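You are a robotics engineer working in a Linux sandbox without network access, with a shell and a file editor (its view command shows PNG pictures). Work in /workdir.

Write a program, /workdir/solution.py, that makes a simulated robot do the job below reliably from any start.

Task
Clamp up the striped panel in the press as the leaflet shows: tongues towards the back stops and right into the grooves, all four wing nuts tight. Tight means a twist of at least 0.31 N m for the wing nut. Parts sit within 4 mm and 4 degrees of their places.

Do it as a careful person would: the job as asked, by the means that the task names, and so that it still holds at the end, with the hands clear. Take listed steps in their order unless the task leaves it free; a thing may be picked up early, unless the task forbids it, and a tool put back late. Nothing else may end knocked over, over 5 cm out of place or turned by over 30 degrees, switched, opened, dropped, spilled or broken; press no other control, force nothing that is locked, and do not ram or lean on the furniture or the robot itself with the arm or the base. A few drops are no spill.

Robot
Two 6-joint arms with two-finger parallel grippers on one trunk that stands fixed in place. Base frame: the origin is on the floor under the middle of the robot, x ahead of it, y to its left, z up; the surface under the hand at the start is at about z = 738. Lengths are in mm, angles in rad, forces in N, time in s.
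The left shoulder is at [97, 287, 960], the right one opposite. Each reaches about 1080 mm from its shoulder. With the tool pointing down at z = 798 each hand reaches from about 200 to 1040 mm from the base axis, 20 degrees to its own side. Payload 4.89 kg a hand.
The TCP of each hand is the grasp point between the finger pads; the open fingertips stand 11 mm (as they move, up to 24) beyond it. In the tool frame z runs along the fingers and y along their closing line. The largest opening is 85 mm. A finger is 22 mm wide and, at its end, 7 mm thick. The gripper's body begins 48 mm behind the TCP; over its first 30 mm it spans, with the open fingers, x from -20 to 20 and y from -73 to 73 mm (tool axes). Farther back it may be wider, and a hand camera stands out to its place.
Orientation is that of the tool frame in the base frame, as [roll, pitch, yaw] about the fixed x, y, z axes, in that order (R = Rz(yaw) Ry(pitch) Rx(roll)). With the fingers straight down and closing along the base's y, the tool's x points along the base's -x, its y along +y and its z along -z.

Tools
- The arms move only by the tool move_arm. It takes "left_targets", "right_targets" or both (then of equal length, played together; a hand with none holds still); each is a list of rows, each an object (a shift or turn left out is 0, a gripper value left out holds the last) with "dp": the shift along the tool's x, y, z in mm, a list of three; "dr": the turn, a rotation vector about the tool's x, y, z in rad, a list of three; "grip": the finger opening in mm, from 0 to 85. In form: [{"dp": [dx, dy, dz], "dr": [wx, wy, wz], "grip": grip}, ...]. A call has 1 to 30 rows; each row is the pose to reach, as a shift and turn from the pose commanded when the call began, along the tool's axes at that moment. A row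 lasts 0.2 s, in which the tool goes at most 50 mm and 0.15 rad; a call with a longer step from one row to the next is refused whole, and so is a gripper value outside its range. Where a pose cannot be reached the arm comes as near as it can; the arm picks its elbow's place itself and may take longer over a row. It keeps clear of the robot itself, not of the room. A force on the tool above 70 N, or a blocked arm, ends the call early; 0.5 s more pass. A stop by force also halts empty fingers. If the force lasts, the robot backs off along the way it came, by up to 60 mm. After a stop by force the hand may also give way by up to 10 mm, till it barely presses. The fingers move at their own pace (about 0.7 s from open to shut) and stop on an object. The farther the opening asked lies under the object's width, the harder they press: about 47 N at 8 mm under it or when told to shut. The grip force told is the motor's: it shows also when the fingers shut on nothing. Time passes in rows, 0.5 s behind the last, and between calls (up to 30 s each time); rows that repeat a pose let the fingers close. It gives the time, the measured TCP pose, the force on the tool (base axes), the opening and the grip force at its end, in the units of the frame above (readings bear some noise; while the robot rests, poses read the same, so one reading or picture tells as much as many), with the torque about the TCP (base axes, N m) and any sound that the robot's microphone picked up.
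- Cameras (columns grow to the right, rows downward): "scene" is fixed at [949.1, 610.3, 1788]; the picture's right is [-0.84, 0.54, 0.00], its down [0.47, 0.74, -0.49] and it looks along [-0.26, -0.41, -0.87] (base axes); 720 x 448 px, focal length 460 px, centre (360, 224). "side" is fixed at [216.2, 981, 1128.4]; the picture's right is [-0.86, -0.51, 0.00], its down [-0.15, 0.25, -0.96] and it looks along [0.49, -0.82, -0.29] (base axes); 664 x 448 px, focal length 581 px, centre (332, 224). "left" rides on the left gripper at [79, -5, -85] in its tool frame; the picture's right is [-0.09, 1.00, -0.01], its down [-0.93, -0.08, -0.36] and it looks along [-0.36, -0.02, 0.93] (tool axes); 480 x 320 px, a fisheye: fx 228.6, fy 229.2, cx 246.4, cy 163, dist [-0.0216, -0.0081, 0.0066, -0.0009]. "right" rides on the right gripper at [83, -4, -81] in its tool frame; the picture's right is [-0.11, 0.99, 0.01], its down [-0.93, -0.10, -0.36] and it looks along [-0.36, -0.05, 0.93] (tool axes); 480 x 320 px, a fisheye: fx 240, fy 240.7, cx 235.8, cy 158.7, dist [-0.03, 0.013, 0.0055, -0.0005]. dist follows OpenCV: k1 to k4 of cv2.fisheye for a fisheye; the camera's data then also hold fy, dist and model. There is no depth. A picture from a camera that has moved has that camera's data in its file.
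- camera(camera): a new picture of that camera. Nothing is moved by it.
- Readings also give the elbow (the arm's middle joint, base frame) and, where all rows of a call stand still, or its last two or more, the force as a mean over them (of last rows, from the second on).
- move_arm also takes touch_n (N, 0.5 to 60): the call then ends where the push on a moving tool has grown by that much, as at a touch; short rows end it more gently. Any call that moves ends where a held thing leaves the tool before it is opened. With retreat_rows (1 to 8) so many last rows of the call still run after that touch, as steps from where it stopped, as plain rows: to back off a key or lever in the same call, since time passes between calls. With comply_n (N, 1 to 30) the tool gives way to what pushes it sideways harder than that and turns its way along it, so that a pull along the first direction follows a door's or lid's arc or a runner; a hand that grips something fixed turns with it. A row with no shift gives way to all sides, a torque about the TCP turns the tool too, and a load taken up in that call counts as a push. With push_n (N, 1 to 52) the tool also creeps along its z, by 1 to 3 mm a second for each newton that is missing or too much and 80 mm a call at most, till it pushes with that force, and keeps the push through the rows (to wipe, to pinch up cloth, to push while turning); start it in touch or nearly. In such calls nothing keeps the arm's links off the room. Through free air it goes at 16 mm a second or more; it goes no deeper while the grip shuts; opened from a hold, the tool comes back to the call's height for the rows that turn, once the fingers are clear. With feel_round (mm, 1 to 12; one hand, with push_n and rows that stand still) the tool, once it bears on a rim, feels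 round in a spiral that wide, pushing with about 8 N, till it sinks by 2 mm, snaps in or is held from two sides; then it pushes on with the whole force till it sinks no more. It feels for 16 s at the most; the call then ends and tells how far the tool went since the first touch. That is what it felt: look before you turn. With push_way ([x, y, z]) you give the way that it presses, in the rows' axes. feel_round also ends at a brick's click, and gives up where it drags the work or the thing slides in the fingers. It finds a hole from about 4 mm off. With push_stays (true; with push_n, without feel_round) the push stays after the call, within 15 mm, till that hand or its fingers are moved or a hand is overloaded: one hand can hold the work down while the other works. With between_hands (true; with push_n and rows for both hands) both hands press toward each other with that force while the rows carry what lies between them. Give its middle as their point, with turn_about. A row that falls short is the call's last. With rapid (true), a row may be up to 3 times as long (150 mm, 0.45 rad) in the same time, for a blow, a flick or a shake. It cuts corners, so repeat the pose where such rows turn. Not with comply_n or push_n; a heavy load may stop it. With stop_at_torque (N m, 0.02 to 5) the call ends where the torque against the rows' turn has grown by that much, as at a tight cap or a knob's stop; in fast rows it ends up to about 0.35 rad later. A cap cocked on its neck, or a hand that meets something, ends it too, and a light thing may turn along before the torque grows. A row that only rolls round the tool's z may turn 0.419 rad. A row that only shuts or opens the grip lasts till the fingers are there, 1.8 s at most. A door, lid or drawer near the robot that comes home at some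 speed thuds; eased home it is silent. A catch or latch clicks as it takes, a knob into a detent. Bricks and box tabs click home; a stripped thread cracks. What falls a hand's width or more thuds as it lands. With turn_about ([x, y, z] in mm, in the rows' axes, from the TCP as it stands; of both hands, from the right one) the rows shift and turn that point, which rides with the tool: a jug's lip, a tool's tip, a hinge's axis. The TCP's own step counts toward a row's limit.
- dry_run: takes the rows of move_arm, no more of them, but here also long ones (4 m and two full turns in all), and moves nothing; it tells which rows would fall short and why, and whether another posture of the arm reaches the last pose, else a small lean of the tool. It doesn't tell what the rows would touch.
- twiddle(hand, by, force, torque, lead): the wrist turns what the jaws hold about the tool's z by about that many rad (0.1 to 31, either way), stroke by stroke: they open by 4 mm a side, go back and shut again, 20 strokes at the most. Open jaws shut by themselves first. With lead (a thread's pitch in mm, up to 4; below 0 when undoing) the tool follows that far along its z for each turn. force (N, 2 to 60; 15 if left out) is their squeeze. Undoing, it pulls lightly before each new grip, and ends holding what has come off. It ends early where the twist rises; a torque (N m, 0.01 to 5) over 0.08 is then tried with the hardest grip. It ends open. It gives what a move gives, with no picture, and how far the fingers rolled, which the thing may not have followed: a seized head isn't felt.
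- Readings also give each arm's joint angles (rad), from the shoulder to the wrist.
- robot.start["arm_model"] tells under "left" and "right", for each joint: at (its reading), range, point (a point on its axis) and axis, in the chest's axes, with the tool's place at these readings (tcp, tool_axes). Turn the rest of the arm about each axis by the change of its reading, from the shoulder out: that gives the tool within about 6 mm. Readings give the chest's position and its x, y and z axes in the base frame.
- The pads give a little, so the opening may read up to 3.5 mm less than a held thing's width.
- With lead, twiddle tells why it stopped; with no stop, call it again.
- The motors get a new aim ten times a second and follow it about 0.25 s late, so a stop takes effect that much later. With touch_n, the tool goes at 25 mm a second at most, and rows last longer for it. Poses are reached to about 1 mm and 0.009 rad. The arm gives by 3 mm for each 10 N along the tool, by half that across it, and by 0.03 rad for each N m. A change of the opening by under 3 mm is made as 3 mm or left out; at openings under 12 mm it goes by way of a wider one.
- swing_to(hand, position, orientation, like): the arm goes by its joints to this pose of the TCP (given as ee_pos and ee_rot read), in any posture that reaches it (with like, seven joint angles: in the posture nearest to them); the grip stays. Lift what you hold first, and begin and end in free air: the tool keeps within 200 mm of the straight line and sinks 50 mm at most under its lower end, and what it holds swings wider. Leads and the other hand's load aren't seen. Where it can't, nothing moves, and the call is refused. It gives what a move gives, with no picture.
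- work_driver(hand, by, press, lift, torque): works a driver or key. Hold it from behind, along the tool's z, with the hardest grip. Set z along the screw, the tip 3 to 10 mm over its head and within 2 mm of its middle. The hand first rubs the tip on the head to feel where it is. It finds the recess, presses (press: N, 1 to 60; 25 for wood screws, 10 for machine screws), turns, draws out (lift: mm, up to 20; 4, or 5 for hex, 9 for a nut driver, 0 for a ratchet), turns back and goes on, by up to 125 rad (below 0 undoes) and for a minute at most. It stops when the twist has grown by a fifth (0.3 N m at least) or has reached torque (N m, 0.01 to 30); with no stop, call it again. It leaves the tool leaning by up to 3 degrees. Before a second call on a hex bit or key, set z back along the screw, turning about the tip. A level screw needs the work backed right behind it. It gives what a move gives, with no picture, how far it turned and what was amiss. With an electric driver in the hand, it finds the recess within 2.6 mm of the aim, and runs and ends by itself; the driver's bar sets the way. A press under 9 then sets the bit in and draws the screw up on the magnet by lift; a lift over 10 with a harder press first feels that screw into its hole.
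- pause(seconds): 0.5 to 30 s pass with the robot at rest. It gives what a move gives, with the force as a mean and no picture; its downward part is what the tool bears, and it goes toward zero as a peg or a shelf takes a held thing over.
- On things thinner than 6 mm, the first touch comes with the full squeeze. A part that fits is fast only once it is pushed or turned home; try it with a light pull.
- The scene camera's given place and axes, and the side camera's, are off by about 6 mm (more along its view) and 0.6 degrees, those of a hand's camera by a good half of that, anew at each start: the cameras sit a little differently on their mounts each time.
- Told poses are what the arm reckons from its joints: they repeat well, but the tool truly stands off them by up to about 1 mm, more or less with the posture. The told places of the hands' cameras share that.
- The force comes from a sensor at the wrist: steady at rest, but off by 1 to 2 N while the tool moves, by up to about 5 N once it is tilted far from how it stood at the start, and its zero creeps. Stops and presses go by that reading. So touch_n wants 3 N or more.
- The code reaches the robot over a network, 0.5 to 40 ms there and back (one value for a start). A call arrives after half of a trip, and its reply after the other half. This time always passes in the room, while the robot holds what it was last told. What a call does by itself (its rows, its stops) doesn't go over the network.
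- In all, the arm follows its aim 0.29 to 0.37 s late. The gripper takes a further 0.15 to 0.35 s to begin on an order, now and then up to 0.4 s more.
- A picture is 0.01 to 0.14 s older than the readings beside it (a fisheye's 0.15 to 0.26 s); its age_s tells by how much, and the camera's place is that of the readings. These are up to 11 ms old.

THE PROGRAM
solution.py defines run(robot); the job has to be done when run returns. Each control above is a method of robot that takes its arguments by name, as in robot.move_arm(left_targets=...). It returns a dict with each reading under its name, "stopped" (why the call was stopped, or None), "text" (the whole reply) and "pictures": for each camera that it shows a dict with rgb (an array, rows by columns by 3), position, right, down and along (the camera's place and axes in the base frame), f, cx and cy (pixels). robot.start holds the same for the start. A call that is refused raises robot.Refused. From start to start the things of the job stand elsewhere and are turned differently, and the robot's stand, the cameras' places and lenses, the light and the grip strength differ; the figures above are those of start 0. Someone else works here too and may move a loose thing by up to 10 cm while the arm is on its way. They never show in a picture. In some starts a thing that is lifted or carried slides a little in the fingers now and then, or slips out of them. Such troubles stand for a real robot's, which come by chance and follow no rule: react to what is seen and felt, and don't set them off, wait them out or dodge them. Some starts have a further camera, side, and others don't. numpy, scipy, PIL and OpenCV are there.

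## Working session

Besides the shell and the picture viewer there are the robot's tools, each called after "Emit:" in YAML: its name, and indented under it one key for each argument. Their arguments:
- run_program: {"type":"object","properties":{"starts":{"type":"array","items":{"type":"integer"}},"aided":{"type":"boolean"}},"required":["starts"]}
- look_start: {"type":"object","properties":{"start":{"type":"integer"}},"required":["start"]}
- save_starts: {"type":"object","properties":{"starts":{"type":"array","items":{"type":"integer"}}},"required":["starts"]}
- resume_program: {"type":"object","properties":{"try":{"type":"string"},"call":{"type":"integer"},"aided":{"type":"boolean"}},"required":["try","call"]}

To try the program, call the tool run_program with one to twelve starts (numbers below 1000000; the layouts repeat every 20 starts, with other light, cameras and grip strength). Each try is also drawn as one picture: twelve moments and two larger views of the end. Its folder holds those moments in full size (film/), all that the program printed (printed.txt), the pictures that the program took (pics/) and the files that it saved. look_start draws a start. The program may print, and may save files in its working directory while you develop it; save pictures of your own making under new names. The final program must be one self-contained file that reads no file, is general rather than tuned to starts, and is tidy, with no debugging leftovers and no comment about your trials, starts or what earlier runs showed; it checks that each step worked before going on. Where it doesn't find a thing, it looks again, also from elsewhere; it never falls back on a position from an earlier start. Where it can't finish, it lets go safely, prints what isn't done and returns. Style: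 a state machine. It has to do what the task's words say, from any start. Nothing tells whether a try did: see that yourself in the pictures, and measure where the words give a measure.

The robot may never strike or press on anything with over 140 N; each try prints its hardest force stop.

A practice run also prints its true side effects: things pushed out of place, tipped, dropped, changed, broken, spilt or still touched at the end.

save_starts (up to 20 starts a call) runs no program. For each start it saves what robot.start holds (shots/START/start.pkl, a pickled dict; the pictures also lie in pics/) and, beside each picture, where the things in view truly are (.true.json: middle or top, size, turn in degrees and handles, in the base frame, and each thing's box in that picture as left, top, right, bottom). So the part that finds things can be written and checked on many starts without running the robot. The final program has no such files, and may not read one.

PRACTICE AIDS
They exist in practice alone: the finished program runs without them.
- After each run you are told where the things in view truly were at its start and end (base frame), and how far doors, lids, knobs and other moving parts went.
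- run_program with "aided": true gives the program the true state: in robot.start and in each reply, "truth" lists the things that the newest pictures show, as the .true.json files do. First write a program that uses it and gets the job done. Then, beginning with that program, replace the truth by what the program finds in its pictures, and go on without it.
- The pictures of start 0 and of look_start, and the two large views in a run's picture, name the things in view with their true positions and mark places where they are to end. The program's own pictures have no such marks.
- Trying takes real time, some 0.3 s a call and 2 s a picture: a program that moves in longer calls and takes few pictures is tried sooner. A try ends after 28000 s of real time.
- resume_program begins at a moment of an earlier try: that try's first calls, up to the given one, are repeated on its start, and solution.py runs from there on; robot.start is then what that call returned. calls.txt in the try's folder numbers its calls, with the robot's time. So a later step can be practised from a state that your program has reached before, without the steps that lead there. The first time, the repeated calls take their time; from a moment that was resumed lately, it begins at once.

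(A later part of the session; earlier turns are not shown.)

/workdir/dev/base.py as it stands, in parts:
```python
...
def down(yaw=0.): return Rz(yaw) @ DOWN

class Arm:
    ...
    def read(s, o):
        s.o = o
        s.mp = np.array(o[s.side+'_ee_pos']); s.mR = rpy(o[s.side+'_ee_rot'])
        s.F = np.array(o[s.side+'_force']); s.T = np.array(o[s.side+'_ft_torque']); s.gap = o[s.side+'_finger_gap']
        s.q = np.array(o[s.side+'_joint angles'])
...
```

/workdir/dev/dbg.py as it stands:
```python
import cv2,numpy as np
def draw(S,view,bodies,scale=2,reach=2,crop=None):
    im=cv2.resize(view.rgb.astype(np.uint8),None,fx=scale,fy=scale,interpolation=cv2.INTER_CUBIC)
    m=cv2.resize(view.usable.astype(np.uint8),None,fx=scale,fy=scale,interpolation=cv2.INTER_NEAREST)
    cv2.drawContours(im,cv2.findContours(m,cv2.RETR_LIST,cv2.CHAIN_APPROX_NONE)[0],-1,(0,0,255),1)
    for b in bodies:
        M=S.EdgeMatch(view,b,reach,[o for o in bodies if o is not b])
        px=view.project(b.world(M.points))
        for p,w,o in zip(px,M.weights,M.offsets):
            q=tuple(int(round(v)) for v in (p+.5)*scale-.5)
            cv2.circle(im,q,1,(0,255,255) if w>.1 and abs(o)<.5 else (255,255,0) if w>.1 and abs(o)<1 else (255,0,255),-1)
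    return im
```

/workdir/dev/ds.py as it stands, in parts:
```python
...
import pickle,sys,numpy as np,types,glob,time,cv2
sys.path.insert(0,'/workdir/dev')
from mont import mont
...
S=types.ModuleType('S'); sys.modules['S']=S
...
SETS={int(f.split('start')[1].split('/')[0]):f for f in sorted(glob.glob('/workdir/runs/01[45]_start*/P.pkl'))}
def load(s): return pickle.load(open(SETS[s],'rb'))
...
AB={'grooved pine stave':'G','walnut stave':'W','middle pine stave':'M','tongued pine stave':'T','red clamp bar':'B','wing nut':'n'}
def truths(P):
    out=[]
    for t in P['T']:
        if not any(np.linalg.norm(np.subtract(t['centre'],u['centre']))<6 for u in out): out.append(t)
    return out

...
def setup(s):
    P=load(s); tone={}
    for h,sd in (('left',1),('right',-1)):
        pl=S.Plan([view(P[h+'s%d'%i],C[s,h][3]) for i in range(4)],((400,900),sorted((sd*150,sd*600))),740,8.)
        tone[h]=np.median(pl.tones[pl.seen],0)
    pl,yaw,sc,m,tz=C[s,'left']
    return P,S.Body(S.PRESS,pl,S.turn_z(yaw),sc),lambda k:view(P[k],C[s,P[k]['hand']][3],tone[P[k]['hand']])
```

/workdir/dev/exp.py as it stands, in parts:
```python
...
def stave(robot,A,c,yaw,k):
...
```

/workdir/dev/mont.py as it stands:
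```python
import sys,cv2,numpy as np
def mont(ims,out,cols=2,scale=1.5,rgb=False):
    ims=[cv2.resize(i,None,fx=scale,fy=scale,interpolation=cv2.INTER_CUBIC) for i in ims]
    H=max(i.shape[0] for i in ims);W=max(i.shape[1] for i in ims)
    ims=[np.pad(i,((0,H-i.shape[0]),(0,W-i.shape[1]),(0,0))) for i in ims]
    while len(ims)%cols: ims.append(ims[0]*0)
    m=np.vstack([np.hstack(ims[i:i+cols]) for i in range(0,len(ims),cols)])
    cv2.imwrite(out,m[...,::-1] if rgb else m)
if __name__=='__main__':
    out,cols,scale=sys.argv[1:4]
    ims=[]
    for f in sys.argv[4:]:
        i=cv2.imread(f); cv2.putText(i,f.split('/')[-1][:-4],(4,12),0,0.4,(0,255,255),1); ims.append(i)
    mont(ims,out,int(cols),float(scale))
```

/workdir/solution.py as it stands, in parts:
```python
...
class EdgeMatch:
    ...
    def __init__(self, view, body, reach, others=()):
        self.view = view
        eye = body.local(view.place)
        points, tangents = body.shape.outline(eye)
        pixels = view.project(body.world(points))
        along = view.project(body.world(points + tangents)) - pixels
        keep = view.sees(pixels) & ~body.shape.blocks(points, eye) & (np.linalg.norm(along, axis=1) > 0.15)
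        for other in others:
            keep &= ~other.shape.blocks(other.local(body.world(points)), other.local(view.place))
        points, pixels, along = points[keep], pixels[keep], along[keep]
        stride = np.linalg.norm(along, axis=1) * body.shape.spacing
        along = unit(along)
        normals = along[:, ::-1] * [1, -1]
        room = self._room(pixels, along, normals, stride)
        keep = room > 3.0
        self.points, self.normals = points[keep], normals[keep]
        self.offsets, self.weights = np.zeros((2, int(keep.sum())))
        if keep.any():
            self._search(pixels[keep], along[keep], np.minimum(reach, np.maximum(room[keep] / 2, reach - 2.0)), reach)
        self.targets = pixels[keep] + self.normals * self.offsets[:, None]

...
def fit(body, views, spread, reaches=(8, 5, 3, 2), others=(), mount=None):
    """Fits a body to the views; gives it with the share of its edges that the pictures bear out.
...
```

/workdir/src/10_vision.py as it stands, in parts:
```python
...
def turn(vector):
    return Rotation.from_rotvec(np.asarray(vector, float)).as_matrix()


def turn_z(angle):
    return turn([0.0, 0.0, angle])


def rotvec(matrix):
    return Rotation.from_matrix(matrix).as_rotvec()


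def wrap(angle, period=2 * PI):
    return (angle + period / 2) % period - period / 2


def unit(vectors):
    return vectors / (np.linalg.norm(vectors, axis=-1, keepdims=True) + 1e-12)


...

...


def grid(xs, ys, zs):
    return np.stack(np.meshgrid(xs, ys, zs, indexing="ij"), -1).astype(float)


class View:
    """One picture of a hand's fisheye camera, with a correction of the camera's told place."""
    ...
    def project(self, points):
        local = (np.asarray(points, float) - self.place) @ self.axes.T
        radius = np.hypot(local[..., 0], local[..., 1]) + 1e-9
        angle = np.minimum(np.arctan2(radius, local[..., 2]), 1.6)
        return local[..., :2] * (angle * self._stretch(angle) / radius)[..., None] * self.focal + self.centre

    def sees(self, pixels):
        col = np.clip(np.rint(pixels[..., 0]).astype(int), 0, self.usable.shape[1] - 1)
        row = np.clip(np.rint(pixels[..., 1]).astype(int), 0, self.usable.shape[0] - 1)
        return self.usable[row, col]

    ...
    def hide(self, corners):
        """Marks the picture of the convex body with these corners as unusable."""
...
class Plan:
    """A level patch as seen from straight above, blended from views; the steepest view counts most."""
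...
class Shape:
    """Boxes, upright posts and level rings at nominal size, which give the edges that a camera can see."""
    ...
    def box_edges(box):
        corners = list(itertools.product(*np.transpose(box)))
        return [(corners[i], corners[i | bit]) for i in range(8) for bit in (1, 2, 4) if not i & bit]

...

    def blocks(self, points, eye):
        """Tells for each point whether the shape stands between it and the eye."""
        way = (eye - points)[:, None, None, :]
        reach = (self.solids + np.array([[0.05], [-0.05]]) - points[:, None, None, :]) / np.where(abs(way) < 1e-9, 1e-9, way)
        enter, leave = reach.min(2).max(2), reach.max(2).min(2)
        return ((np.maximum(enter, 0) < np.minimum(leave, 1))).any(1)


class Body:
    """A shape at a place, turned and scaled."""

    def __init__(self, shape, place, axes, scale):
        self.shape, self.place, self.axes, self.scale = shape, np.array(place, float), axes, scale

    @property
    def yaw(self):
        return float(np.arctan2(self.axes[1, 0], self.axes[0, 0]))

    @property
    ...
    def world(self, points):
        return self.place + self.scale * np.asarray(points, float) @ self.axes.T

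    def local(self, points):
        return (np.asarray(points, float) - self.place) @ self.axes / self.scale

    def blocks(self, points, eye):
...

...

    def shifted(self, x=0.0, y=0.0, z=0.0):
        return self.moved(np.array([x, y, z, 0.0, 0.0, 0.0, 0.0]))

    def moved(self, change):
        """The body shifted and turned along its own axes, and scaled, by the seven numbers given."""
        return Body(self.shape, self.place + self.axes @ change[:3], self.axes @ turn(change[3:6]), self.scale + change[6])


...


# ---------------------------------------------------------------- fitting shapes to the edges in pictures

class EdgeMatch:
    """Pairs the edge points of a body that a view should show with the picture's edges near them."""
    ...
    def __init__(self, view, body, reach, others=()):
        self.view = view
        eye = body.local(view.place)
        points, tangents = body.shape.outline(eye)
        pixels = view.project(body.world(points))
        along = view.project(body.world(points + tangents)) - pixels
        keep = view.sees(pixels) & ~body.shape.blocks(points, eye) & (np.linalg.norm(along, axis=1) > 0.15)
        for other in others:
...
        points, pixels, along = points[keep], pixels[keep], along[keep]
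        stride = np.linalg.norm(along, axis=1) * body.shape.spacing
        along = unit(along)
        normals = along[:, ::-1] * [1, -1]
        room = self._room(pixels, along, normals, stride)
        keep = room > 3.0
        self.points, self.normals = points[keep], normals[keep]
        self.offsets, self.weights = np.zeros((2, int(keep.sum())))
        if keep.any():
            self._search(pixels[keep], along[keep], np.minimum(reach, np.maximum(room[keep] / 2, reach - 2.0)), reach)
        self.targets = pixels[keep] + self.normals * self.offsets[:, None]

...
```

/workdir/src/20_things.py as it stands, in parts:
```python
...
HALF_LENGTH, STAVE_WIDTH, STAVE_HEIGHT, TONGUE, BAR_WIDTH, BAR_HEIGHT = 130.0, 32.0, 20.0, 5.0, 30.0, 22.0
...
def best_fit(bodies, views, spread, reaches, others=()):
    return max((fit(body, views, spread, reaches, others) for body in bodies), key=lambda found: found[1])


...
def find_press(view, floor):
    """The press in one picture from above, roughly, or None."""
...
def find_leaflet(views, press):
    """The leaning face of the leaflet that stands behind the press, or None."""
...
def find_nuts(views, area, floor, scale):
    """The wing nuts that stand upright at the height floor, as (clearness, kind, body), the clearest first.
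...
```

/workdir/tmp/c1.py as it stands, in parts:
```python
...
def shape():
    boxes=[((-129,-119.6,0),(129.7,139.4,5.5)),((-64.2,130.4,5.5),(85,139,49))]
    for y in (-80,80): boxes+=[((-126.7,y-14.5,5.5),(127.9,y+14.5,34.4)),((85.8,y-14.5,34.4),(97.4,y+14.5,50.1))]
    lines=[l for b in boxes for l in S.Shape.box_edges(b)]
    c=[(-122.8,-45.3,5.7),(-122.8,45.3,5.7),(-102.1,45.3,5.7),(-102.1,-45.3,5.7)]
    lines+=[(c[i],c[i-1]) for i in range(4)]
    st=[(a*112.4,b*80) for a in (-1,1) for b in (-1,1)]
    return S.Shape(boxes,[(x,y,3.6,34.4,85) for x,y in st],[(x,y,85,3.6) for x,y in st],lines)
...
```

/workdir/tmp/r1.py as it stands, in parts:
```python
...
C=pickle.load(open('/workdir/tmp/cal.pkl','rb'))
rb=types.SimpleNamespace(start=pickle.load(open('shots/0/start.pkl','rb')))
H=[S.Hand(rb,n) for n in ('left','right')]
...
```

```bash
cd /workdir && cat >> src/20_things.py <<'E'


def lengthwise_tone(view, stave, y, z, others):
    """The middling tone along a line that runs the length of a stave; not a number where too little of it shows."""
    points = stave.world(grid(np.arange(-120, 121, 3), [y], [z]).reshape(-1, 3))
    pixels = view.project(points)
    shown = view.sees(pixels)
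    for other in others:
        shown &= ~other.blocks(points, view.place)
    return np.median(view.tones(pixels)[shown], axis=0) if shown.sum() >= 10 else np.full(3, np.nan)


def tongue_sign(view, stave, side, others):
    """From straight above: how much wood colour lies beside an edge, against that of the top (a tongue gives over 0.4)."""
    tones = np.array([lengthwise_tone(view, stave, side * y, z, others) for y, z in ((19.0, 13.0), (10.0, STAVE_HEIGHT))])
    warmth = np.exp(tones[:, 0]) * (np.exp(tones[:, 1]) - np.exp(-tones[:, 2]))
    return float(warmth[0] / warmth[1])


def groove_sign(view, stave, side, others):
    """From the side: by how much the middle of an edge is darker than both its lips (a plain edge gives about 0)."""
    lightness = np.array([lengthwise_tone(view, stave, side * STAVE_WIDTH / 2, z, others)[0] for z in range(3, 18)])
    return float(np.max(np.minimum(lightness[:-10], lightness[10:]) - lightness[5:-5]))
E
python3 - <<'E'
s=open('/workdir/src/10_vision.py').read()
s=s.replace('''    def shifted(self, x=0.0''','''    def blocks(self, points, eye):
        return self.shape.blocks(self.local(points), self.local(eye))

    def distance(self, points):
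        """How near the points come to the body; below zero inside it."""
        low, high = self.shape.solids[:, 0], self.shape.solids[:, 1]
        outside = abs(self.local(points).reshape(-1, 1, 3) - (low + high) / 2) - (high - low) / 2
        return self.scale * float(np.min(np.linalg.norm(np.maximum(outside, 0), axis=2) + np.minimum(outside.max(2), 0)))

    def surface(self):
        """Points along the edges of the body's solids."""
        edges = [edge for box in self.shape.solids for edge in Shape.box_edges(box)]
        return self.world(np.concatenate([dotted(edge, 5.0) for edge in edges]))

    def turned(self, roll=0.0, pitch=0.0, yaw=0.0):
        return self.moved(np.array([0.0, 0.0, 0.0, roll, pitch, yaw, 0.0]))

    def shifted(self, x=0.0''')
s=s.replace("keep &= ~other.shape.blocks(other.local(body.world(points)), other.local(view.place))","keep &= ~other.blocks(body.world(points), view.place)")
s=s.replace('''def grid(xs''','''def dotted(corners, spacing):
    """Points along the straight ways from corner to corner."""
    corners = np.array(corners, float)
    return np.concatenate([np.linspace(start, end, int(np.linalg.norm(end - start) / spacing) + 2)
                           for start, end in zip(corners, corners[1:])])


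def grid(xs''')
s=s.replace('''

# ---------------------------------------------------------------- fitting shapes''','''

def clearance(points, bodies):
    return min((body.distance(points) for body in bodies), default=np.inf)


# ---------------------------------------------------------------- fitting shapes''')
open('/workdir/src/10_vision.py','w').write(s)
E
cat > src/00_head.py <<'E'
"""Clamps up the striped panel: five staves, two bars and four wing nuts go into the press.

Lengths are in mm and angles in rad. All seeing is done with the hands' cameras, which are first calibrated on the press.
"""
import functools
import itertools

import cv2
import numpy as np
from scipy import ndimage
from scipy.spatial.transform import Rotation

PI = np.pi
UP = np.array([0.0, 0.0, 1.0])
MOUNT_SPREAD = np.array([4.0, 4.0, 5.0, 0.01, 0.01, 0.01])
WORK_AREA = ((250.0, 1200.0), (-760.0, 800.0))
ROUGH_TABLE_HEIGHT = 738.0


class Mishap(Exception):
    """A step went wrong; it may succeed after a new look at the table."""


class Stuck(Exception):
    """The job cannot be finished."""
E
cat > src/30_hand.py <<'E'


# ---------------------------------------------------------------- hands

FINGER_HALF_WIDTH, FINGER_THICKNESS, WIDE_OPEN = 11.0, 12.5, 85.0


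def pointing_down(yaw, lean=0.0):
    """Tool axes with the camera behind the direction yaw; lean tips the fingers towards that direction."""
    return turn_z(yaw) @ turn([0.0, -lean, 0.0]) @ np.diag([-1.0, 1.0, -1.0])


def fingertip(gap):
    """How far the fingertips stand beyond the TCP at this opening."""
    return np.sqrt(57.5 ** 2 - (gap / 2 - 5.7) ** 2) - 33.3


def finger_hulls(gap, margin):
    """Corners of convex bodies that hold the fingers and their links, in tool axes."""
    tip, inner = fingertip(gap) + margin, gap / 2 - margin
    pad = [(inner, tip), (gap / 2 + 8 + margin, tip), (gap / 2 + 15 + margin, tip - 40), (inner, tip - 40)]
    links = [(inner, tip - 40), (gap / 2 + 32 + margin, tip - 44), (80, -95), (0, -95), (0, -72)]
    return [np.array([(x, side * y, z) for x in (-half - margin, half + margin) for y, z in section])
            for side in (-1, 1) for half, section in ((FINGER_HALF_WIDTH, pad), (20, links))]


@functools.lru_cache
def gripper_surface(gap):
    """Points on the outside of the fingers, the camera and the wrist, in tool axes."""
    tip, inner = fingertip(gap), gap / 2
    finger = [(FINGER_HALF_WIDTH, inner, tip), (FINGER_HALF_WIDTH, inner + 7, tip),
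              (FINGER_HALF_WIDTH, inner + FINGER_THICKNESS, tip - 19), (14, inner + 14, tip - 35),
              (14, inner + 30, tip - 45), (14, inner + 32.5, tip - 51), (20, 73, -75)]
    fingers = dotted(finger, 3.0)[:, None] * grid(np.linspace(-1, 1, 5), [-1, 1], [1]).reshape(-1, 3)
    around = np.array([turn_z(angle)[0] for angle in np.arange(0, 2 * PI, 0.35)])
    wrist = np.concatenate([around * radius - UP * back for back, radius in ((80, 40), (130, 45), (200, 55), (280, 55))])
    camera = [80, -4, -85] + 30 * unit(grid(*[np.linspace(-1, 1, 4)] * 3).reshape(-1, 3))
    return np.concatenate([fingers.reshape(-1, 3), wrist, camera])


class Hand:
    """One arm with its gripper and camera. Poses are in the base frame."""

    BASE, SIDE_OFFSET, WRIST_OFFSET, TOOL_LENGTH, ARM_LENGTH, WRIST_RANGE = (60.0, 420.0), 134.0, 100.0, 242.0, 817.0, 2.85

    def __init__(self, robot, name):
        self.robot, self.name = robot, name
        self.side = 1 if name == "left" else -1
        self.base = np.array(robot.start["chest position"]) + [self.BASE[0], self.side * self.BASE[1], 0.0]
        self.mount, self.table_tone = np.zeros(6), np.zeros(3)
        self.press = None  # the press, where this arm reckons it to be
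        self.part = self.load = None  # the part in the fingers, and its body in tool axes
        self.note(robot.start)
        self.aim, self.aim_axes = self.place, self.axes

    def note(self, reply):
        self.place = np.array(reply[f"{self.name}_ee_pos"], float)
        self.axes = Rotation.from_euler("xyz", reply[f"{self.name}_ee_rot"]).as_matrix()
        self.force = np.array(reply[f"{self.name}_force"], float)
        self.torque = np.array(reply[f"{self.name}_ft_torque"], float)
        self.gap = float(reply[f"{self.name}_finger_gap"])

    def heading(self, place, axes=None):
        """The direction in which the arm stretches for this pose; the wrist's range is centred on it."""
        wrist = np.asarray(place) - self.base - (0 if axes is None else self.TOOL_LENGTH * axes[:, 2])
        return np.arctan2(wrist[1], wrist[0]) + self.side * np.arcsin(min(self.SIDE_OFFSET / np.hypot(*wrist[:2]), 1.0))

    def spare_reach(self, place, axes):
        """By how much the arm could stretch beyond this pose."""
        ahead, across = turn_z(self.heading(place, axes)).T[:2]
        wrist = place - self.base - self.TOOL_LENGTH * axes[:, 2] - self.WRIST_OFFSET * unit(np.cross(axes[:, 2], across))
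        return self.ARM_LENGTH - np.hypot(wrist @ ahead, wrist[2])

    def wrist_turn(self, place, axes):
        return abs(self.yaw_and_lean(place, axes)[0] - self.heading(place, axes))

    def reaches(self, place, axes, lift=0.0):
        """Whether the arm gets to this pose, and from there straight up by lift."""
        return (min(self.spare_reach(place + UP * rise, axes) for rise in (0.0, lift)) > 8
                and self.wrist_turn(place, axes) < self.WRIST_RANGE)

    def within_reach(self, place, axes):
        """The pose, drawn in towards the shoulder as far as the arm's length demands."""
        inwards = -turn_z(self.heading(place, axes))[:, 0]
        return place + inwards * 1.2 * max(8 - self.spare_reach(place, axes), 0.0), axes

    def yaw_and_lean(self, place, axes):
        sine = np.cross(-UP, axes[:, 2])
        lean = unit(sine) * np.arctan2(np.linalg.norm(sine), -axes[2, 2])
        upright = turn(-lean) @ axes
        heading = self.heading(place, axes)
        return heading + wrap(np.arctan2(-upright[1, 0], -upright[0, 0]) - heading), lean

    def path(self, start, end, step=46.0, roll=0.128):
        """Poses, a row apart, along the straight way between two poses; the wrist keeps within its range."""
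        (yaw0, lean0), (yaw1, lean1) = self.yaw_and_lean(*start), self.yaw_and_lean(*end)
        angle = np.hypot(yaw1 - yaw0, np.linalg.norm(lean1 - lean0))
        count = max(1, int(np.ceil(max(np.linalg.norm(end[0] - start[0]) / step, angle / roll))))
        return [(start[0] + (end[0] - start[0]) * share,
                 turn(lean0 + (lean1 - lean0) * share) @ pointing_down(yaw0 + (yaw1 - yaw0) * share))
                for share in np.arange(1, count + 1) / count]

    def play(self, poses, grip=None, **options):
        """Runs the poses as rows; gives why the arm stopped early, or None."""
        for first in range(0, len(poses), 30):
            chunk = poses[first:first + 30]
            rows = [{"dp": ((place - self.aim) @ self.aim_axes).tolist(), "dr": rotvec(self.aim_axes.T @ axes).tolist()}
                    for place, axes in chunk]
            if grip is not None:
                rows[0]["grip"] = float(grip)
            reply = self.robot.move_arm(**{f"{self.name}_targets": rows}, **options)
            self.note(reply)
            astray = np.linalg.norm(self.place - chunk[-1][0]) > 20 or np.linalg.norm(rotvec(self.axes.T @ chunk[-1][1])) > 0.15
            stopped = reply["stopped"] or ("out of reach" if astray or "out of reach" in reply["text"] else None)
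            if stopped:
                self.aim, self.aim_axes = self.place, self.axes
                if "row's line" in stopped:
                    self.aim_axes = min(chunk, key=lambda pose: np.linalg.norm(pose[0] - self.place))[1]
                return stopped
            self.aim, self.aim_axes = chunk[-1]
        return None

    def attempt(self, place=None, axes=None, via=(), step=46.0, roll=0.128, rest=0, **options):
        """Goes through the poses in via to a pose and stands there for so many rows; gives why it stopped, or None."""
        end = (self.aim if place is None else np.array(place, float), self.aim_axes if axes is None else axes)
        stations = [(self.aim, self.aim_axes), *via, end]
        poses = [pose for start, stop in zip(stations, stations[1:]) for pose in self.path(start, stop, step, roll)]
        stopped = self.play(poses + [end] * rest, **options)
        if self.part and self.gap < 3:
            raise Mishap(f"the {self.part.kind} slipped out of the fingers")
        return stopped

    def move(self, *pose, **options):
        if stopped := self.attempt(*pose, **options):
            raise Mishap(f"the {self.name} arm was stopped: {stopped}")

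    def feel(self, way, force, step=2.0):
        """Goes along a way until something pushes back with this force; tells whether it did."""
        return self.attempt(self.aim + way, step=step, touch_n=force) is not None

    def rise(self, height, **options):
        self.move(*self.within_reach(self.aim + UP * height, self.aim_axes), **options)

    def release(self, opening):
        self.part = self.load = None
        self.move(grip=min(opening, WIDE_OPEN))

    def hold(self, body):
        """Notes where the body in the fingers is now."""
        self.load = Body(body.shape, (body.place - self.place) @ self.axes, self.axes.T @ body.axes, body.scale)

    def held_body(self):
        return Body(self.load.shape, self.place + self.axes @ self.load.place, self.axes @ self.load.axes, self.load.scale)

    def outside(self, gap):
        """Points on the hand and its load, in tool axes."""
        return np.concatenate([gripper_surface(round(gap))] + ([self.load.surface()] if self.load else []))

    def look(self):
        """A picture with the fingers masked out; the arm should have come to rest."""
        reply = self.robot.camera(camera=self.name)
        view = View(reply["pictures"][self.name], self.mount, self.table_tone)
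        for corners in finger_hulls(self.gap, 1.5 if self.mount.any() else 6.0):
            view.hide(self.place + corners @ self.axes.T)
        return view


def tool_pose(load, body):
    """The pose of the tool that brings a load, given in tool axes, to where the body is."""
    axes = body.axes @ load.axes.T
    return body.place - axes @ load.place, axes
E
grep -n "camera\b" runs/005_start0/calls.txt | head -3; grep -h -o "'[^']*\(touch\|torque\|twist\|row's line\)[^']*'" runs/0{05,09,11,12}_start0/printed.txt | sed 's/[0-9.]\+/N/g' | sort | uniq -c | sort -rn | head; tail -32 runs/012_start0/printed.txt | cut -c1-230
```

```text
20:20 31.3 s camera
25:25 40.7 s camera
35:35 51.3 s camera
      1 'stopped in row N (right hand): the torque grew by the amount asked; the commanded pose is now the measured one'
dn t 476.6 p [114.47 -81.51 108.7 ] rot [8.6  3.56 2.78] F [ 0.   0.1 -0.7] T [0.01 0.01 0.01] gap 23.8 0.1 []
-2.17 [ 0.   -0.01 -0.01] [-0.2  0.1 -0.5] 24.1 845.7 []
    wing nut [115.86 -82.13  91.  ] -2.0 0
    wing nut [-115.15  -81.9    91.  ] 174.0 0
-2.08 [0.01 0.03 0.02] [ 0.  -0.1 -0.6] 24.1 845.7 []
-1.98 [0.   0.03 0.04] [-0.1  0.1 -0.2] 24.1 845.6 []
-1.88 [-0.04 -0.04  0.06] [-0.4  0.8 -0.4] 24.1 845.6 []
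-1.78 [0.02 0.01 0.11] [ 0.1  0.7 -0.3] 24.4 845.6 []
-1.68 [ 0.   -0.01  0.21] [-0.1  0.6 -0.6] 24.8 845.6 []
-1.58 [0.02 0.03 0.3 ] [ 0.3  0.9 -0.7] 24.8 846.0 []
    wing nut [115.86 -82.13  91.  ] -32.0 0
    wing nut [-115.15  -81.9    91.  ] 174.0 0
-1.49 [0.09 0.05 0.41] [ 1.7  2.7 -0.8] 25.1 846.0 []
-1.39 [-0.02 -0.21  0.53] [ 2.   2.5 -1.6] 25.1 845.9 []
-1.30 [ 0.11 -0.07  0.68] [ 2.9  2.4 -2.4] 25.7 845.9 []
-1.20 [ 0.1  -0.07  0.84] [ 3.2  2.4 -3.4] 25.7 845.9 []
-1.10 [ 0.06 -0.07  0.95] [ 2.8  2.  -2.5] 25.7 845.9 []
-1.01 [-0.21 -0.15  1.18] [ 2.9  3.  -3.4] 26.1 845.9 []
    wing nut [115.86 -82.13  91.  ] -63.0 0
    wing nut [-115.15  -81.9    91.  ] 174.0 0
-0.92 [ 0.01 -0.04  1.21] [ 3.7  2.7 -3. ] 26.1 845.9 []
-0.82 [-0.15 -0.21  1.38] [ 3.   2.8 -3.2] 26.1 845.9 []
-0.72 [-0.13 -0.23  1.6 ] [ 5.   4.8 -3.7] 26.1 845.9 []
    red clamp bar [  0.86 -81.52  68.  ] 1.0 0
    red clamp bar [-0.86 81.52 68.  ] -179.0 0
    wing nut [115.86 -82.13  91.  ] -79.0 0
    wing nut [-115.15  -81.9    91.  ] 174.0 0
```

```bash
cd /workdir && cat > src/40_grasps.py <<'E'


# ---------------------------------------------------------------- parts and how to take them

class Part:
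    """A loose part. Once a stave is inspected, its body's y points to the edge that has to face the back stops."""

    def __init__(self, kind, body):
        self.kind, self.body = kind, body
        self.groove = None  # how clearly the other edge shows a groove

    @property
    def tongued(self):
        return self.body.shape is TONGUED_STAVE

    @property
    def needs_inspection(self):
        return self.kind in ("pine", "walnut") and self.groove is None


class Grasp:
    """A way to hold a part: the fingers close over a width round a point and reach down to a height above its foot."""

    def __init__(self, point, yaw, lean, width, play, tip_height, fit_for_work):
        self.axes = pointing_down(yaw, lean)
        depth = (point[2] - tip_height - FINGER_HALF_WIDTH * abs(np.sin(lean))) / np.cos(lean)
        self.offset = point + self.axes[:, 2] * (depth - fingertip(width))
        self.width, self.opening = width, width + 2 * play
        self.fit_for_work = fit_for_work
        self.awkwardness = 4 * abs(lean) + abs(point[0]) / 100 + tip_height / 5 - play / 2

    def pose(self, body):
        return body.place + body.axes @ self.offset, body.axes @ self.axes


def stick_grasps(part):
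    """For work a stave or bar is held so that one end lies in the camera's sight; any other hold serves to shift it."""
    scale = part.body.scale
    tongue = TONGUE if part.tongued else 0.0
    width, tip_heights = (BAR_WIDTH, (4.0, 8.0, 11.0)) if part.kind == "bar" else (STAVE_WIDTH + tongue, (3.0, 5.0))
    holds = [(98, 0.0)] + [(from_end, lean) for from_end in range(16, 245, 19) for lean in (0.0, 0.3)]
    for (from_end, lean), yaw, play, tip_height in itertools.product(holds, (0.0, PI), (5.0, 2.5), tip_heights):
        point = np.array([(from_end - HALF_LENGTH * scale) * np.cos(yaw), tongue / 2 * scale, 12.0])
        yield Grasp(point, yaw, lean, width * scale, play, tip_height, (from_end, lean) == holds[0])


def nut_grasps(part, work_lean):
    """For work a nut is held by its wing tips, with the lean that the arm needs at the stud."""
    scale = part.body.scale
    for lean, yaw, play in itertools.product([work_lean, *np.arange(-0.6, 0.61, 0.1)], (0.0, PI), (6.0, 3.5)):
        yield Grasp(UP * 17 * scale, yaw + PI / 2, lean, WING_SPAN * scale, play, 6.0, lean is work_lean)
        yield Grasp(UP * 8 * scale, yaw, lean, 2 * HUB_RADIUS * scale, play, 2.5, False)


class Screw:
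    """A stud of the press, and the state of the nut on it."""

    PITCH = 1.25

    def __init__(self, x, y):
        self.x, self.y = x, y
        self.yaw = None  # the direction of the nut's wings
        self.caught_at = None  # the height of the nut's foot when it took the thread
        self.turned = 0.0
        self.twist = 0.0

    @property
    def name(self):
        return f"{'back' if self.x > 0 else 'front'} {'left' if self.y > 0 else 'right'}"

    def top(self, press):
        return press.world([self.x, self.y, STUD_TOP])

    def nut(self, press):
        height = self.caught_at - self.turned * self.PITCH / (2 * PI)
        return Body(NUT, [*self.top(press)[:2], height], turn_z(self.yaw), press.scale)
E
cat > src/50_job.py <<'E'


# ---------------------------------------------------------------- the workbench: seeing, carrying, taking and laying down

class Bench:
    """Both hands, and what is known about the things on the table."""

    SURVEY_POSTS = (((780, 250, 352, 0.25), (800, 480, 352, 0.25), (540, 480, 352, 0.0), (500, 200, 352, -0.1)),
                    ((700, 60, 340, 0.0), (850, 380, 300, 0.1), (680, 590, 280, 0.0), (460, 380, 280, -0.2),
                     (480, 60, 280, -0.2)))

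    def __init__(self, robot):
        self.hands = self.left, self.right = Hand(robot, "left"), Hand(robot, "right")
        self.press = self.leaflet = None
        self.loose = []
        self.staves, self.bars = [], []  # the bodies that lie in the press
        self.screws = [Screw(x, y) for y in (RAIL_Y, -RAIL_Y) for x in (STUD_X, -STUD_X)]
        self.phantoms = []  # places where a close look showed nothing

    @property
    def table(self):
        return self.press.place[2] if self.press else ROUGH_TABLE_HEIGHT

    def fixtures(self):
        """The bodies that must not be touched in passing."""
        nuts = [screw.nut(self.press) for screw in self.screws if screw.caught_at]
        return [body for body in (self.press, self.leaflet) if body] + self.staves + self.bars + nuts

    def neighbours(self, part):
        return [other.body for other in self.loose if other is not part]

    def park(self, hand):
        place = np.array([480.0, hand.side * 480.0, self.table + 352])
        if np.linalg.norm(hand.aim - place) > 30:
            hand.move(place, pointing_down(0.0), via=self.route(hand, (place, pointing_down(0.0)), hand.gap))

    def route(self, hand, end, gap):
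        """The stations of the lowest way to a pose that passes well above everything."""
        start, outside = (hand.aim, hand.aim_axes), hand.outside(gap)
        bodies = self.fixtures() + self.neighbours(hand.part)
        for height in np.arange(max(start[0][2], end[0][2]), self.table + 450, 20):
            via = [hand.within_reach(np.r_[place[:2], height], axes) for place, axes in (start, end)]
            swept = np.concatenate([place + outside @ axes.T for place, axes in [via[0], *hand.path(*via, 25.0, 0.17)]])
            if swept[:, 2].min() > self.table + 48 and clearance(swept, bodies) > 14:
                return [pose for pose, near in zip(via, (start, end)) if np.linalg.norm(pose[0] - near[0]) > 1]
        raise Stuck(f"there is no free way for the {hand.name} hand")

    def travel(self, hand, place, axes, grip=None, rest=3):
        self.park(self.left if hand is self.right else self.right)
        end = hand.within_reach(np.array(place, float), axes)
        hand.move(*end, via=self.route(hand, end, max(hand.gap, grip or 0)), grip=grip, rest=rest)

    def look_from(self, hand, place, yaw, lean=0.0):
        self.travel(hand, place, pointing_down(yaw, lean), grip=WIDE_OPEN)
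        return hand.look()

    def look_at(self, hand, place, axes, height):
        """A picture from at least this height over a place, and higher where something stands in the way."""
        place = np.r_[place[:2], self.table + height]
        while place[2] < self.table + 350 and clearance(place + hand.outside(WIDE_OPEN) @ axes.T, self.fixtures()) < 15:
            place[2] += 10
        self.travel(hand, place, axes, grip=WIDE_OPEN)
        return hand.look()

    def nearer_hand(self, place):
        return max(self.hands, key=lambda hand: hand.spare_reach(place, pointing_down(0.0)))

    def calibrate(self, hand):
        """Fits the press, and with it the true place of the hand's camera, to pictures from all round."""
        for x, y in ((690, 30), (760, -60), (620, 110)):
            views = [self.look_from(hand, [x, hand.side * y, self.table + 372], 0.0)]
            press = self.press or find_press(views[0], self.table)
            if not press:
                continue
            for *offset, yaw, lean in ((-20, 0, 195, 1.5, 0.0), (-90, -70, 145, 0.8, 0.3), (-130, 0, 135, 0.0, 0.6),
                                       (-90, 70, 145, -0.8, 0.3), (-20, 0, 195, -1.5, 0.0), (0, 0, 165, 0.0, -0.25)):
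                views.append(self.look_from(hand, press.place + offset, yaw, lean))
            press, support = fit(press, views, [20, 20, 20, 0, 0, 0.1, 0.05], (12, 8, 5, 3, 2, 2), mount=hand.mount)
            if support > 0.7:
                self.press = hand.press = press
                return
            hand.mount[:] = 0.0
        raise Stuck("the press was not found")

    def survey_views(self, posts):
        views = []
        for hand in self.hands:
            own = [self.look_from(hand, [x, hand.side * y, self.table + height], 0.0, lean) for x, y, height, lean in posts]
            if not hand.table_tone.any():
                plan = Plan(own, ((400, 900), sorted((hand.side * 150, hand.side * 600))), self.table, 8.0)
                hand.table_tone[:] = np.median(plan.tones[plan.seen], axis=0)
            views += own
        self.leaflet = find_leaflet(views, self.press) or self.leaflet
        if self.leaflet:
            for view in views:
                view.hide(self.leaflet.corners)
        return views

    def survey(self, wanted):
        """Finds the loose parts, so many of each kind; where some are missing, it looks from further places."""
        views = []
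        for posts in self.SURVEY_POSTS:
            views += self.survey_views(posts)
            found, missing = [], list(wanted)
            for find in (find_sticks, find_nuts):
                for _, kind, body in find(views, WORK_AREA, self.table, self.press.scale):
                    taken = self.fixtures() + [part.body for part in found]
                    if (kind in missing and clearance(body.place + UP * 5, taken) > 8
                            and all(np.linalg.norm(body.place - place) > 8 for place in self.phantoms)):
                        missing.remove(kind)
                        found.append(self.known_part(kind, body))
            if not missing:
                break
        self.loose = found

    def known_part(self, kind, body):
        """The part from before if it still lies there, so that it need not be inspected again."""
        for part in self.loose:
            if (part.kind == kind and np.linalg.norm(part.body.place - body.place) < 7
                    and abs(wrap(part.body.yaw - body.yaw, PI)) < 0.1):
                return part
        return Part(kind, body)

    def relocate(self, hand, part, views, leeway):
        """Fits a part to close pictures; it must lie within the leeway of where it was seen before."""
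        before = Body(part.body.shape, [*part.body.place[:2], hand.press.place[2]], part.body.axes, part.body.scale)
        if part.kind == "nut":
            area = [(middle - 30, middle + 30) for middle in before.place[:2]]
            guesses = [body.turned(yaw=PI * (np.cos(body.yaw - before.yaw) < 0))
                       for clearness, _, body in find_nuts(views, area, before.place[2], before.scale) if clearness > 0.45]
            spread = [2, 2, 0, 0, 0, 0.1, 0]
        else:
            guesses = [before.shifted(y=shift) for shift in (0.0, -2.5, 2.5)]
            spread = [5, 3, 0, 0, 0, 0.03, 0]
        body, support = best_fit(guesses, views, spread, (3, 2, 2), [self.press]) if guesses else (before, 0.0)
        if support < 0.5 or np.linalg.norm(body.place - before.place) > leeway:
            raise Mishap(f"the {part.kind} is no longer where it was")
        part.body = body

    def inspect(self, part):
        """Looks at a stave from above and from both sides, to tell its edges apart."""
        hand = self.nearer_hand(part.body.place)
        part.body = part.body.turned(yaw=PI * (np.cos(part.body.yaw - hand.heading(part.body.place)) < 0))
        place, yaw = part.body.place, part.body.yaw
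        heading = hand.heading(place)
        views = {}
        for side in (1, 0, -1):
            facing = heading + np.clip(wrap(yaw - heading) - side * PI / 2, -2.5, 2.5)
            views[side] = self.look_at(hand, place - (not side) * 20 * part.body.axes[:, 0],
                                       pointing_down(facing, 0.6 * abs(side)), 112)
        self.relocate(hand, part, list(views.values()), 12)
        others = self.fixtures() + self.neighbours(part)
        tongue = {side: tongue_sign(views[0], part.body, side, others) for side in (1, -1)}
        groove = {side: groove_sign(views[side], part.body, side, others) for side in (1, -1)}
        tongued = abs(tongue[1] - tongue[-1]) > 0.25
        back = max(tongue, key=tongue.get) if tongued else min(groove, key=groove.get)
        part.body = part.body.turned(yaw=PI * (back < 0))
        part.body.shape = TONGUED_STAVE if tongued else PLAIN_STAVE
        if part.kind == "walnut":
            clear = tongued
        else:
            clear = np.isfinite(groove[-back]) if tongued else groove[-back] - groove[back] > 0.06
        part.groove = groove[-back] if clear else None

    def roominess(self, part, grasp):
        """How much room the open hand has at a grasp, up to a comfortable 4 mm; a loose neighbour may be grazed."""
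        place, axes = grasp.pose(part.body)
        points = place + gripper_surface(round(grasp.opening)) @ axes.T
        return min(4.0, clearance(points, self.fixtures()), 2.5 + clearance(points, self.neighbours(part)) / 2)

    def best_grasp(self, part, choices):
        """Of the pairs of hand and grasp within reach, the roomiest and handiest, with its room."""
        rated = [(hand, grasp, self.roominess(part, grasp))
                 for hand, grasp in choices if hand.reaches(*grasp.pose(part.body), lift=60)]
        return max(rated, key=lambda entry: 2 * entry[2] - entry[1].awkwardness, default=(None, None, -np.inf))

    def pick(self, hand, part, grasp):
        """Takes a part, looking at it anew at each stage of the way down."""
        place, axes = grasp.pose(part.body)
        self.relocate(hand, part, [self.look_at(hand, place, axes, 115)], 12)
        place, axes = grasp.pose(part.body)
        hand.move(grip=grasp.opening)
        hand.move(place + UP * 30, axes, via=[hand.within_reach(np.r_[place[:2], hand.aim[2]], axes)], step=25, rest=3)
        self.relocate(hand, part, [hand.look()], 4)
        if hand.feel(grasp.pose(part.body)[0] - hand.aim, 8, step=4):
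            raise Mishap(f"the fingers met something beside the {part.kind}")
        hand.move(rest=1)
        self.relocate(hand, part, [hand.look()], 4)
        hand.move(grip=0, rest=1)
        if abs(hand.gap - grasp.width) > 3:
            hand.release(grasp.opening)
            part.groove = None
            raise Mishap(f"the {part.kind} has another width than it seemed to have")
        self.loose.remove(part)
        hand.part = part
        hand.hold(part.body)
        nominal = Body(part.body.shape, -grasp.offset @ grasp.axes, grasp.axes.T, part.body.scale)
        hand.load.place[1], hand.load.axes = nominal.place[1], nominal.axes
        hand.rise(60, step=20)

    def sight_load(self, hand):
        """Sees how the part sits in the fingers, where it may have slid; tells whether that could be made out."""
        view, held = hand.look(), hand.held_body()
        between_pads = abs(hand.load.axes[1]).round()
        spread = np.r_[6 - 5.3 * between_pads, 0.01 + 0.1 * between_pads, 0]
        shifts = [hand.load.axes.T @ [x, 0, z] for z in (0, 6) for x in (0, -4, 4, -8, 8, -12, 12)]
        body, support = best_fit([held.shifted(*shift) for shift in shifts], [view], spread, (8, 5, 3, 2))
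        if support > 0.6:
            hand.hold(body)
        return support > 0.6

    def bring(self, hand, target, height):
        """Carries the load to a height over its target, and lines it up there by sight."""
        place, axes = tool_pose(hand.load, target)
        self.travel(hand, place + UP * (height + 12), axes)
        seen = self.sight_load(hand)
        place, axes = tool_pose(hand.load, target)
        hand.move(place + UP * height, axes, step=10, rest=1)
        return seen

    def lower(self, hand, target, force=5):
        """Lowers the load until it bears; gives by how much it then stands above its target."""
        hand.feel(-UP * (hand.held_body().place[2] - target.place[2] + 8), force)
        return hand.held_body().place[2] - target.place[2]

    def free_spot(self, hand):
        """A place on the table in front of the press where the load will lie with room all round."""
        scale, bodies = self.press.scale, self.fixtures() + self.neighbours(None)
        spots = [Body(hand.load.shape, hand.press.place + hand.press.axes @ [x, y, 0], turn_z(hand.press.yaw + yaw), scale)
                 for y in (0, 70, -70, 140, -140, 210, -210, 280) for x in (-225, -285) for yaw in (PI / 2, -PI / 2)]
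        spots = [spot for spot in spots if hand.reaches(*tool_pose(hand.load, spot), lift=60)]
        return max(spots, key=lambda spot: min(clearance(spot.surface(), bodies), 60))

    def put_aside(self, hand):
        part, spot = hand.part, self.free_spot(hand)
        self.bring(hand, spot, 20)
        self.lower(hand, spot)
        part.body = spot
        self.loose.append(part)
        hand.release(hand.gap + 12)
        hand.rise(60)

    def shift(self, part):
        """Brings a part that is hard to get at to a free place, where both hands reach it."""
        grasps = list(nut_grasps(part, 0.0) if part.kind == "nut" else stick_grasps(part))
        hand, grasp, room = self.best_grasp(part, itertools.product([self.nearer_hand(part.body.place)], grasps))
        if room < -1:
            raise Stuck(f"a {part.kind} lies where no hand can take it")
        self.pick(hand, part, grasp)
        self.put_aside(hand)

    def fetch(self, parts, hands, grasps, targets):
        """Takes one of the parts so that it can go to one of its targets; gives the hand and the target.

        Where none can be taken so, one is shifted to a free place instead, and None is given.
        """
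        def target_for(hand, grasp):
            target = min(targets(hand.press), key=lambda body: hand.wrist_turn(*grasp.pose(body)))
            return target if hand.reaches(*grasp.pose(target), lift=30) else None

        for part in parts:
            ranked = sorted(hands, key=lambda hand: hand is not self.nearer_hand(part.body.place))
            hand, grasp, room = self.best_grasp(part, [(hand, grasp) for hand in ranked for grasp in grasps(part)
                                                       if grasp.fit_for_work and target_for(hand, grasp)])
            if room > 2:
                self.pick(hand, part, grasp)
                return hand, target_for(hand, grasp)
        self.shift(parts[0])
        return None


# ---------------------------------------------------------------- the job, as a state machine

class Job(Bench):
    """Each state is a method that does one step, checks it and gives the next state."""

    STAVE_KINDS = ("pine", "walnut", "pine", "walnut", "pine")
    BED = 36.0  # the height at which the staves bear on the rails
    SPANNER_GAP, BACKLASH = 24.0, 0.68  # the fingers turn a nut like a fork, standing either side of its wings
    FREE_RUN = 7 * PI  # so far a nut turns without reaching the bar
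    SNUG, TIGHT, ENOUGH = 0.15, 0.55, 0.45  # N m
    PATIENCE = 14

    def __init__(self, robot):
        super().__init__(robot)
        self.robot = robot
        self.staves_home = 0
        self.mishaps = 0

    def run(self):
        state = self.find_bearings
        while state:
            try:
                state = state()
            except (Mishap, self.robot.Refused) as trouble:
                print(f"Trouble: {trouble}.")
                self.mishaps += 1
                state = self.recover if self.mishaps <= self.PATIENCE else self.withdraw
            except Stuck as trouble:
                print(f"Cannot go on: {trouble}.")
                state = self.withdraw

    def find_bearings(self):
        for hand in (self.right, self.left):
            if not hand.press:
                self.calibrate(hand)
        self.survey([*self.STAVE_KINDS[len(self.staves):], *["bar"] * (2 - len(self.bars)),
                     *["nut" for screw in self.screws if not screw.caught_at]])
        return self.choose_step

    def choose_step(self):
        if self.staves_home < len(self.staves):
            return self.push_home
        if any(part.needs_inspection for part in self.loose):
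            return self.sort_staves
        if len(self.staves) < len(self.STAVE_KINDS):
            return self.lay_stave
        if len(self.bars) < 2:
            return self.lay_bar
        if any(screw.caught_at and screw.turned < self.FREE_RUN - 1 and not screw.twist for screw in self.screws):
            return self.run_down
        if not all(screw.caught_at for screw in self.screws):
            return self.start_nut
        if any(screw.twist < self.ENOUGH for screw in self.screws):
            return self.tighten
        return self.withdraw

    def stock(self, kind, count=1):
        """The loose parts of a kind, the nearest to the front of the press first."""
        parts = [part for part in self.loose if part.kind == kind]
        if len(parts) < count:
            raise Mishap(f"a {kind} is missing")
        return sorted(parts, key=lambda part: np.linalg.norm(part.body.place - self.press.world([-200, 0, 0])))

    def sort_staves(self):
        part = max((part for part in self.loose if part.needs_inspection), key=lambda part: -part.body.place[1])
        self.inspect(part)
        if part.needs_inspection:
            self.shift(part)
            self.inspect(part)
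        if part.needs_inspection:
            raise Mishap(f"the edges of a {part.kind} stave cannot be told apart")
        return self.choose_step

    def staves_for(self, row):
        """The panel runs from the pine with no tongue at the stops to the pine with no groove in front."""
        if self.STAVE_KINDS[row] == "walnut":
            return self.stock("walnut")
        pines = self.stock("pine", self.STAVE_KINDS[row:].count("pine"))
        if sum(not part.tongued for part in pines) != (row == 0):
            for part in pines:
                part.groove = None
            raise Mishap("the pine staves' edges do not add up")
        return [min(pines, key=lambda part: (part.tongued, -part.groove))]

    def stave_seat(self, press, row):
        place = press.world([STOP_X - STAVE_WIDTH * (row + 0.5), FENCE_Y - HALF_LENGTH, self.BED])
        return Body(TONGUED_STAVE if row else PLAIN_STAVE, place, press.axes @ turn_z(-PI / 2), press.scale)

    def lay_stave(self):
        """Sets the next stave on the rails, short of its seat, and slides its end against the fence."""
        row = len(self.staves)
        taken = self.fetch(self.staves_for(row), self.hands, stick_grasps,
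                           lambda press: [self.stave_seat(press, row).shifted(7, -26 if row else -50)])
        if not taken:
            return self.choose_step
        hand, target = taken
        if not self.bring(hand, target, 14):
            raise Mishap("the stave has shifted in the fingers")
        if abs(self.lower(hand, target)) > 4:
            raise Mishap("the stave does not lie on the rails")
        hand.rise(1.0)
        hand.feel(hand.press.axes[:, 1] * 16, 5, step=1.5)
        hand.move(hand.aim - hand.press.axes[:, 1] * 0.3)
        stave = hand.held_body()
        if abs(self.stave_seat(hand.press, row).local(stave.place)[0]) > 3:
            raise Mishap("the stave does not meet the fence")
        self.staves.append(stave)
        hand.release(hand.gap + 8)
        hand.rise(34)
        return self.push_home

    def push_home(self):
        """Pushes the newest stave against the stops or into the groove, with the back of a finger."""
        row = len(self.staves) - 1
        hand = min(self.hands, key=lambda hand: np.linalg.norm(hand.place - self.press.place))
        press, seat = hand.press, self.stave_seat(hand.press, row)
        axes = min((pointing_down(press.yaw + side * PI / 2) for side in (1, -1)),
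                   key=lambda axes: np.linalg.norm(rotvec(axes.T @ hand.axes)))
        forward = press.axes[:, 0]
        home = seat.world([0, -STAVE_WIDTH / 2, 0]) - forward * FINGER_THICKNESS + UP * (fingertip(0.0) + 1)
        start = home + forward * ((self.staves[row].place - seat.place) @ forward - 6)
        self.travel(hand, start + UP * 40, axes, grip=0, rest=2)
        if hand.feel(start - hand.aim, 6, step=5):
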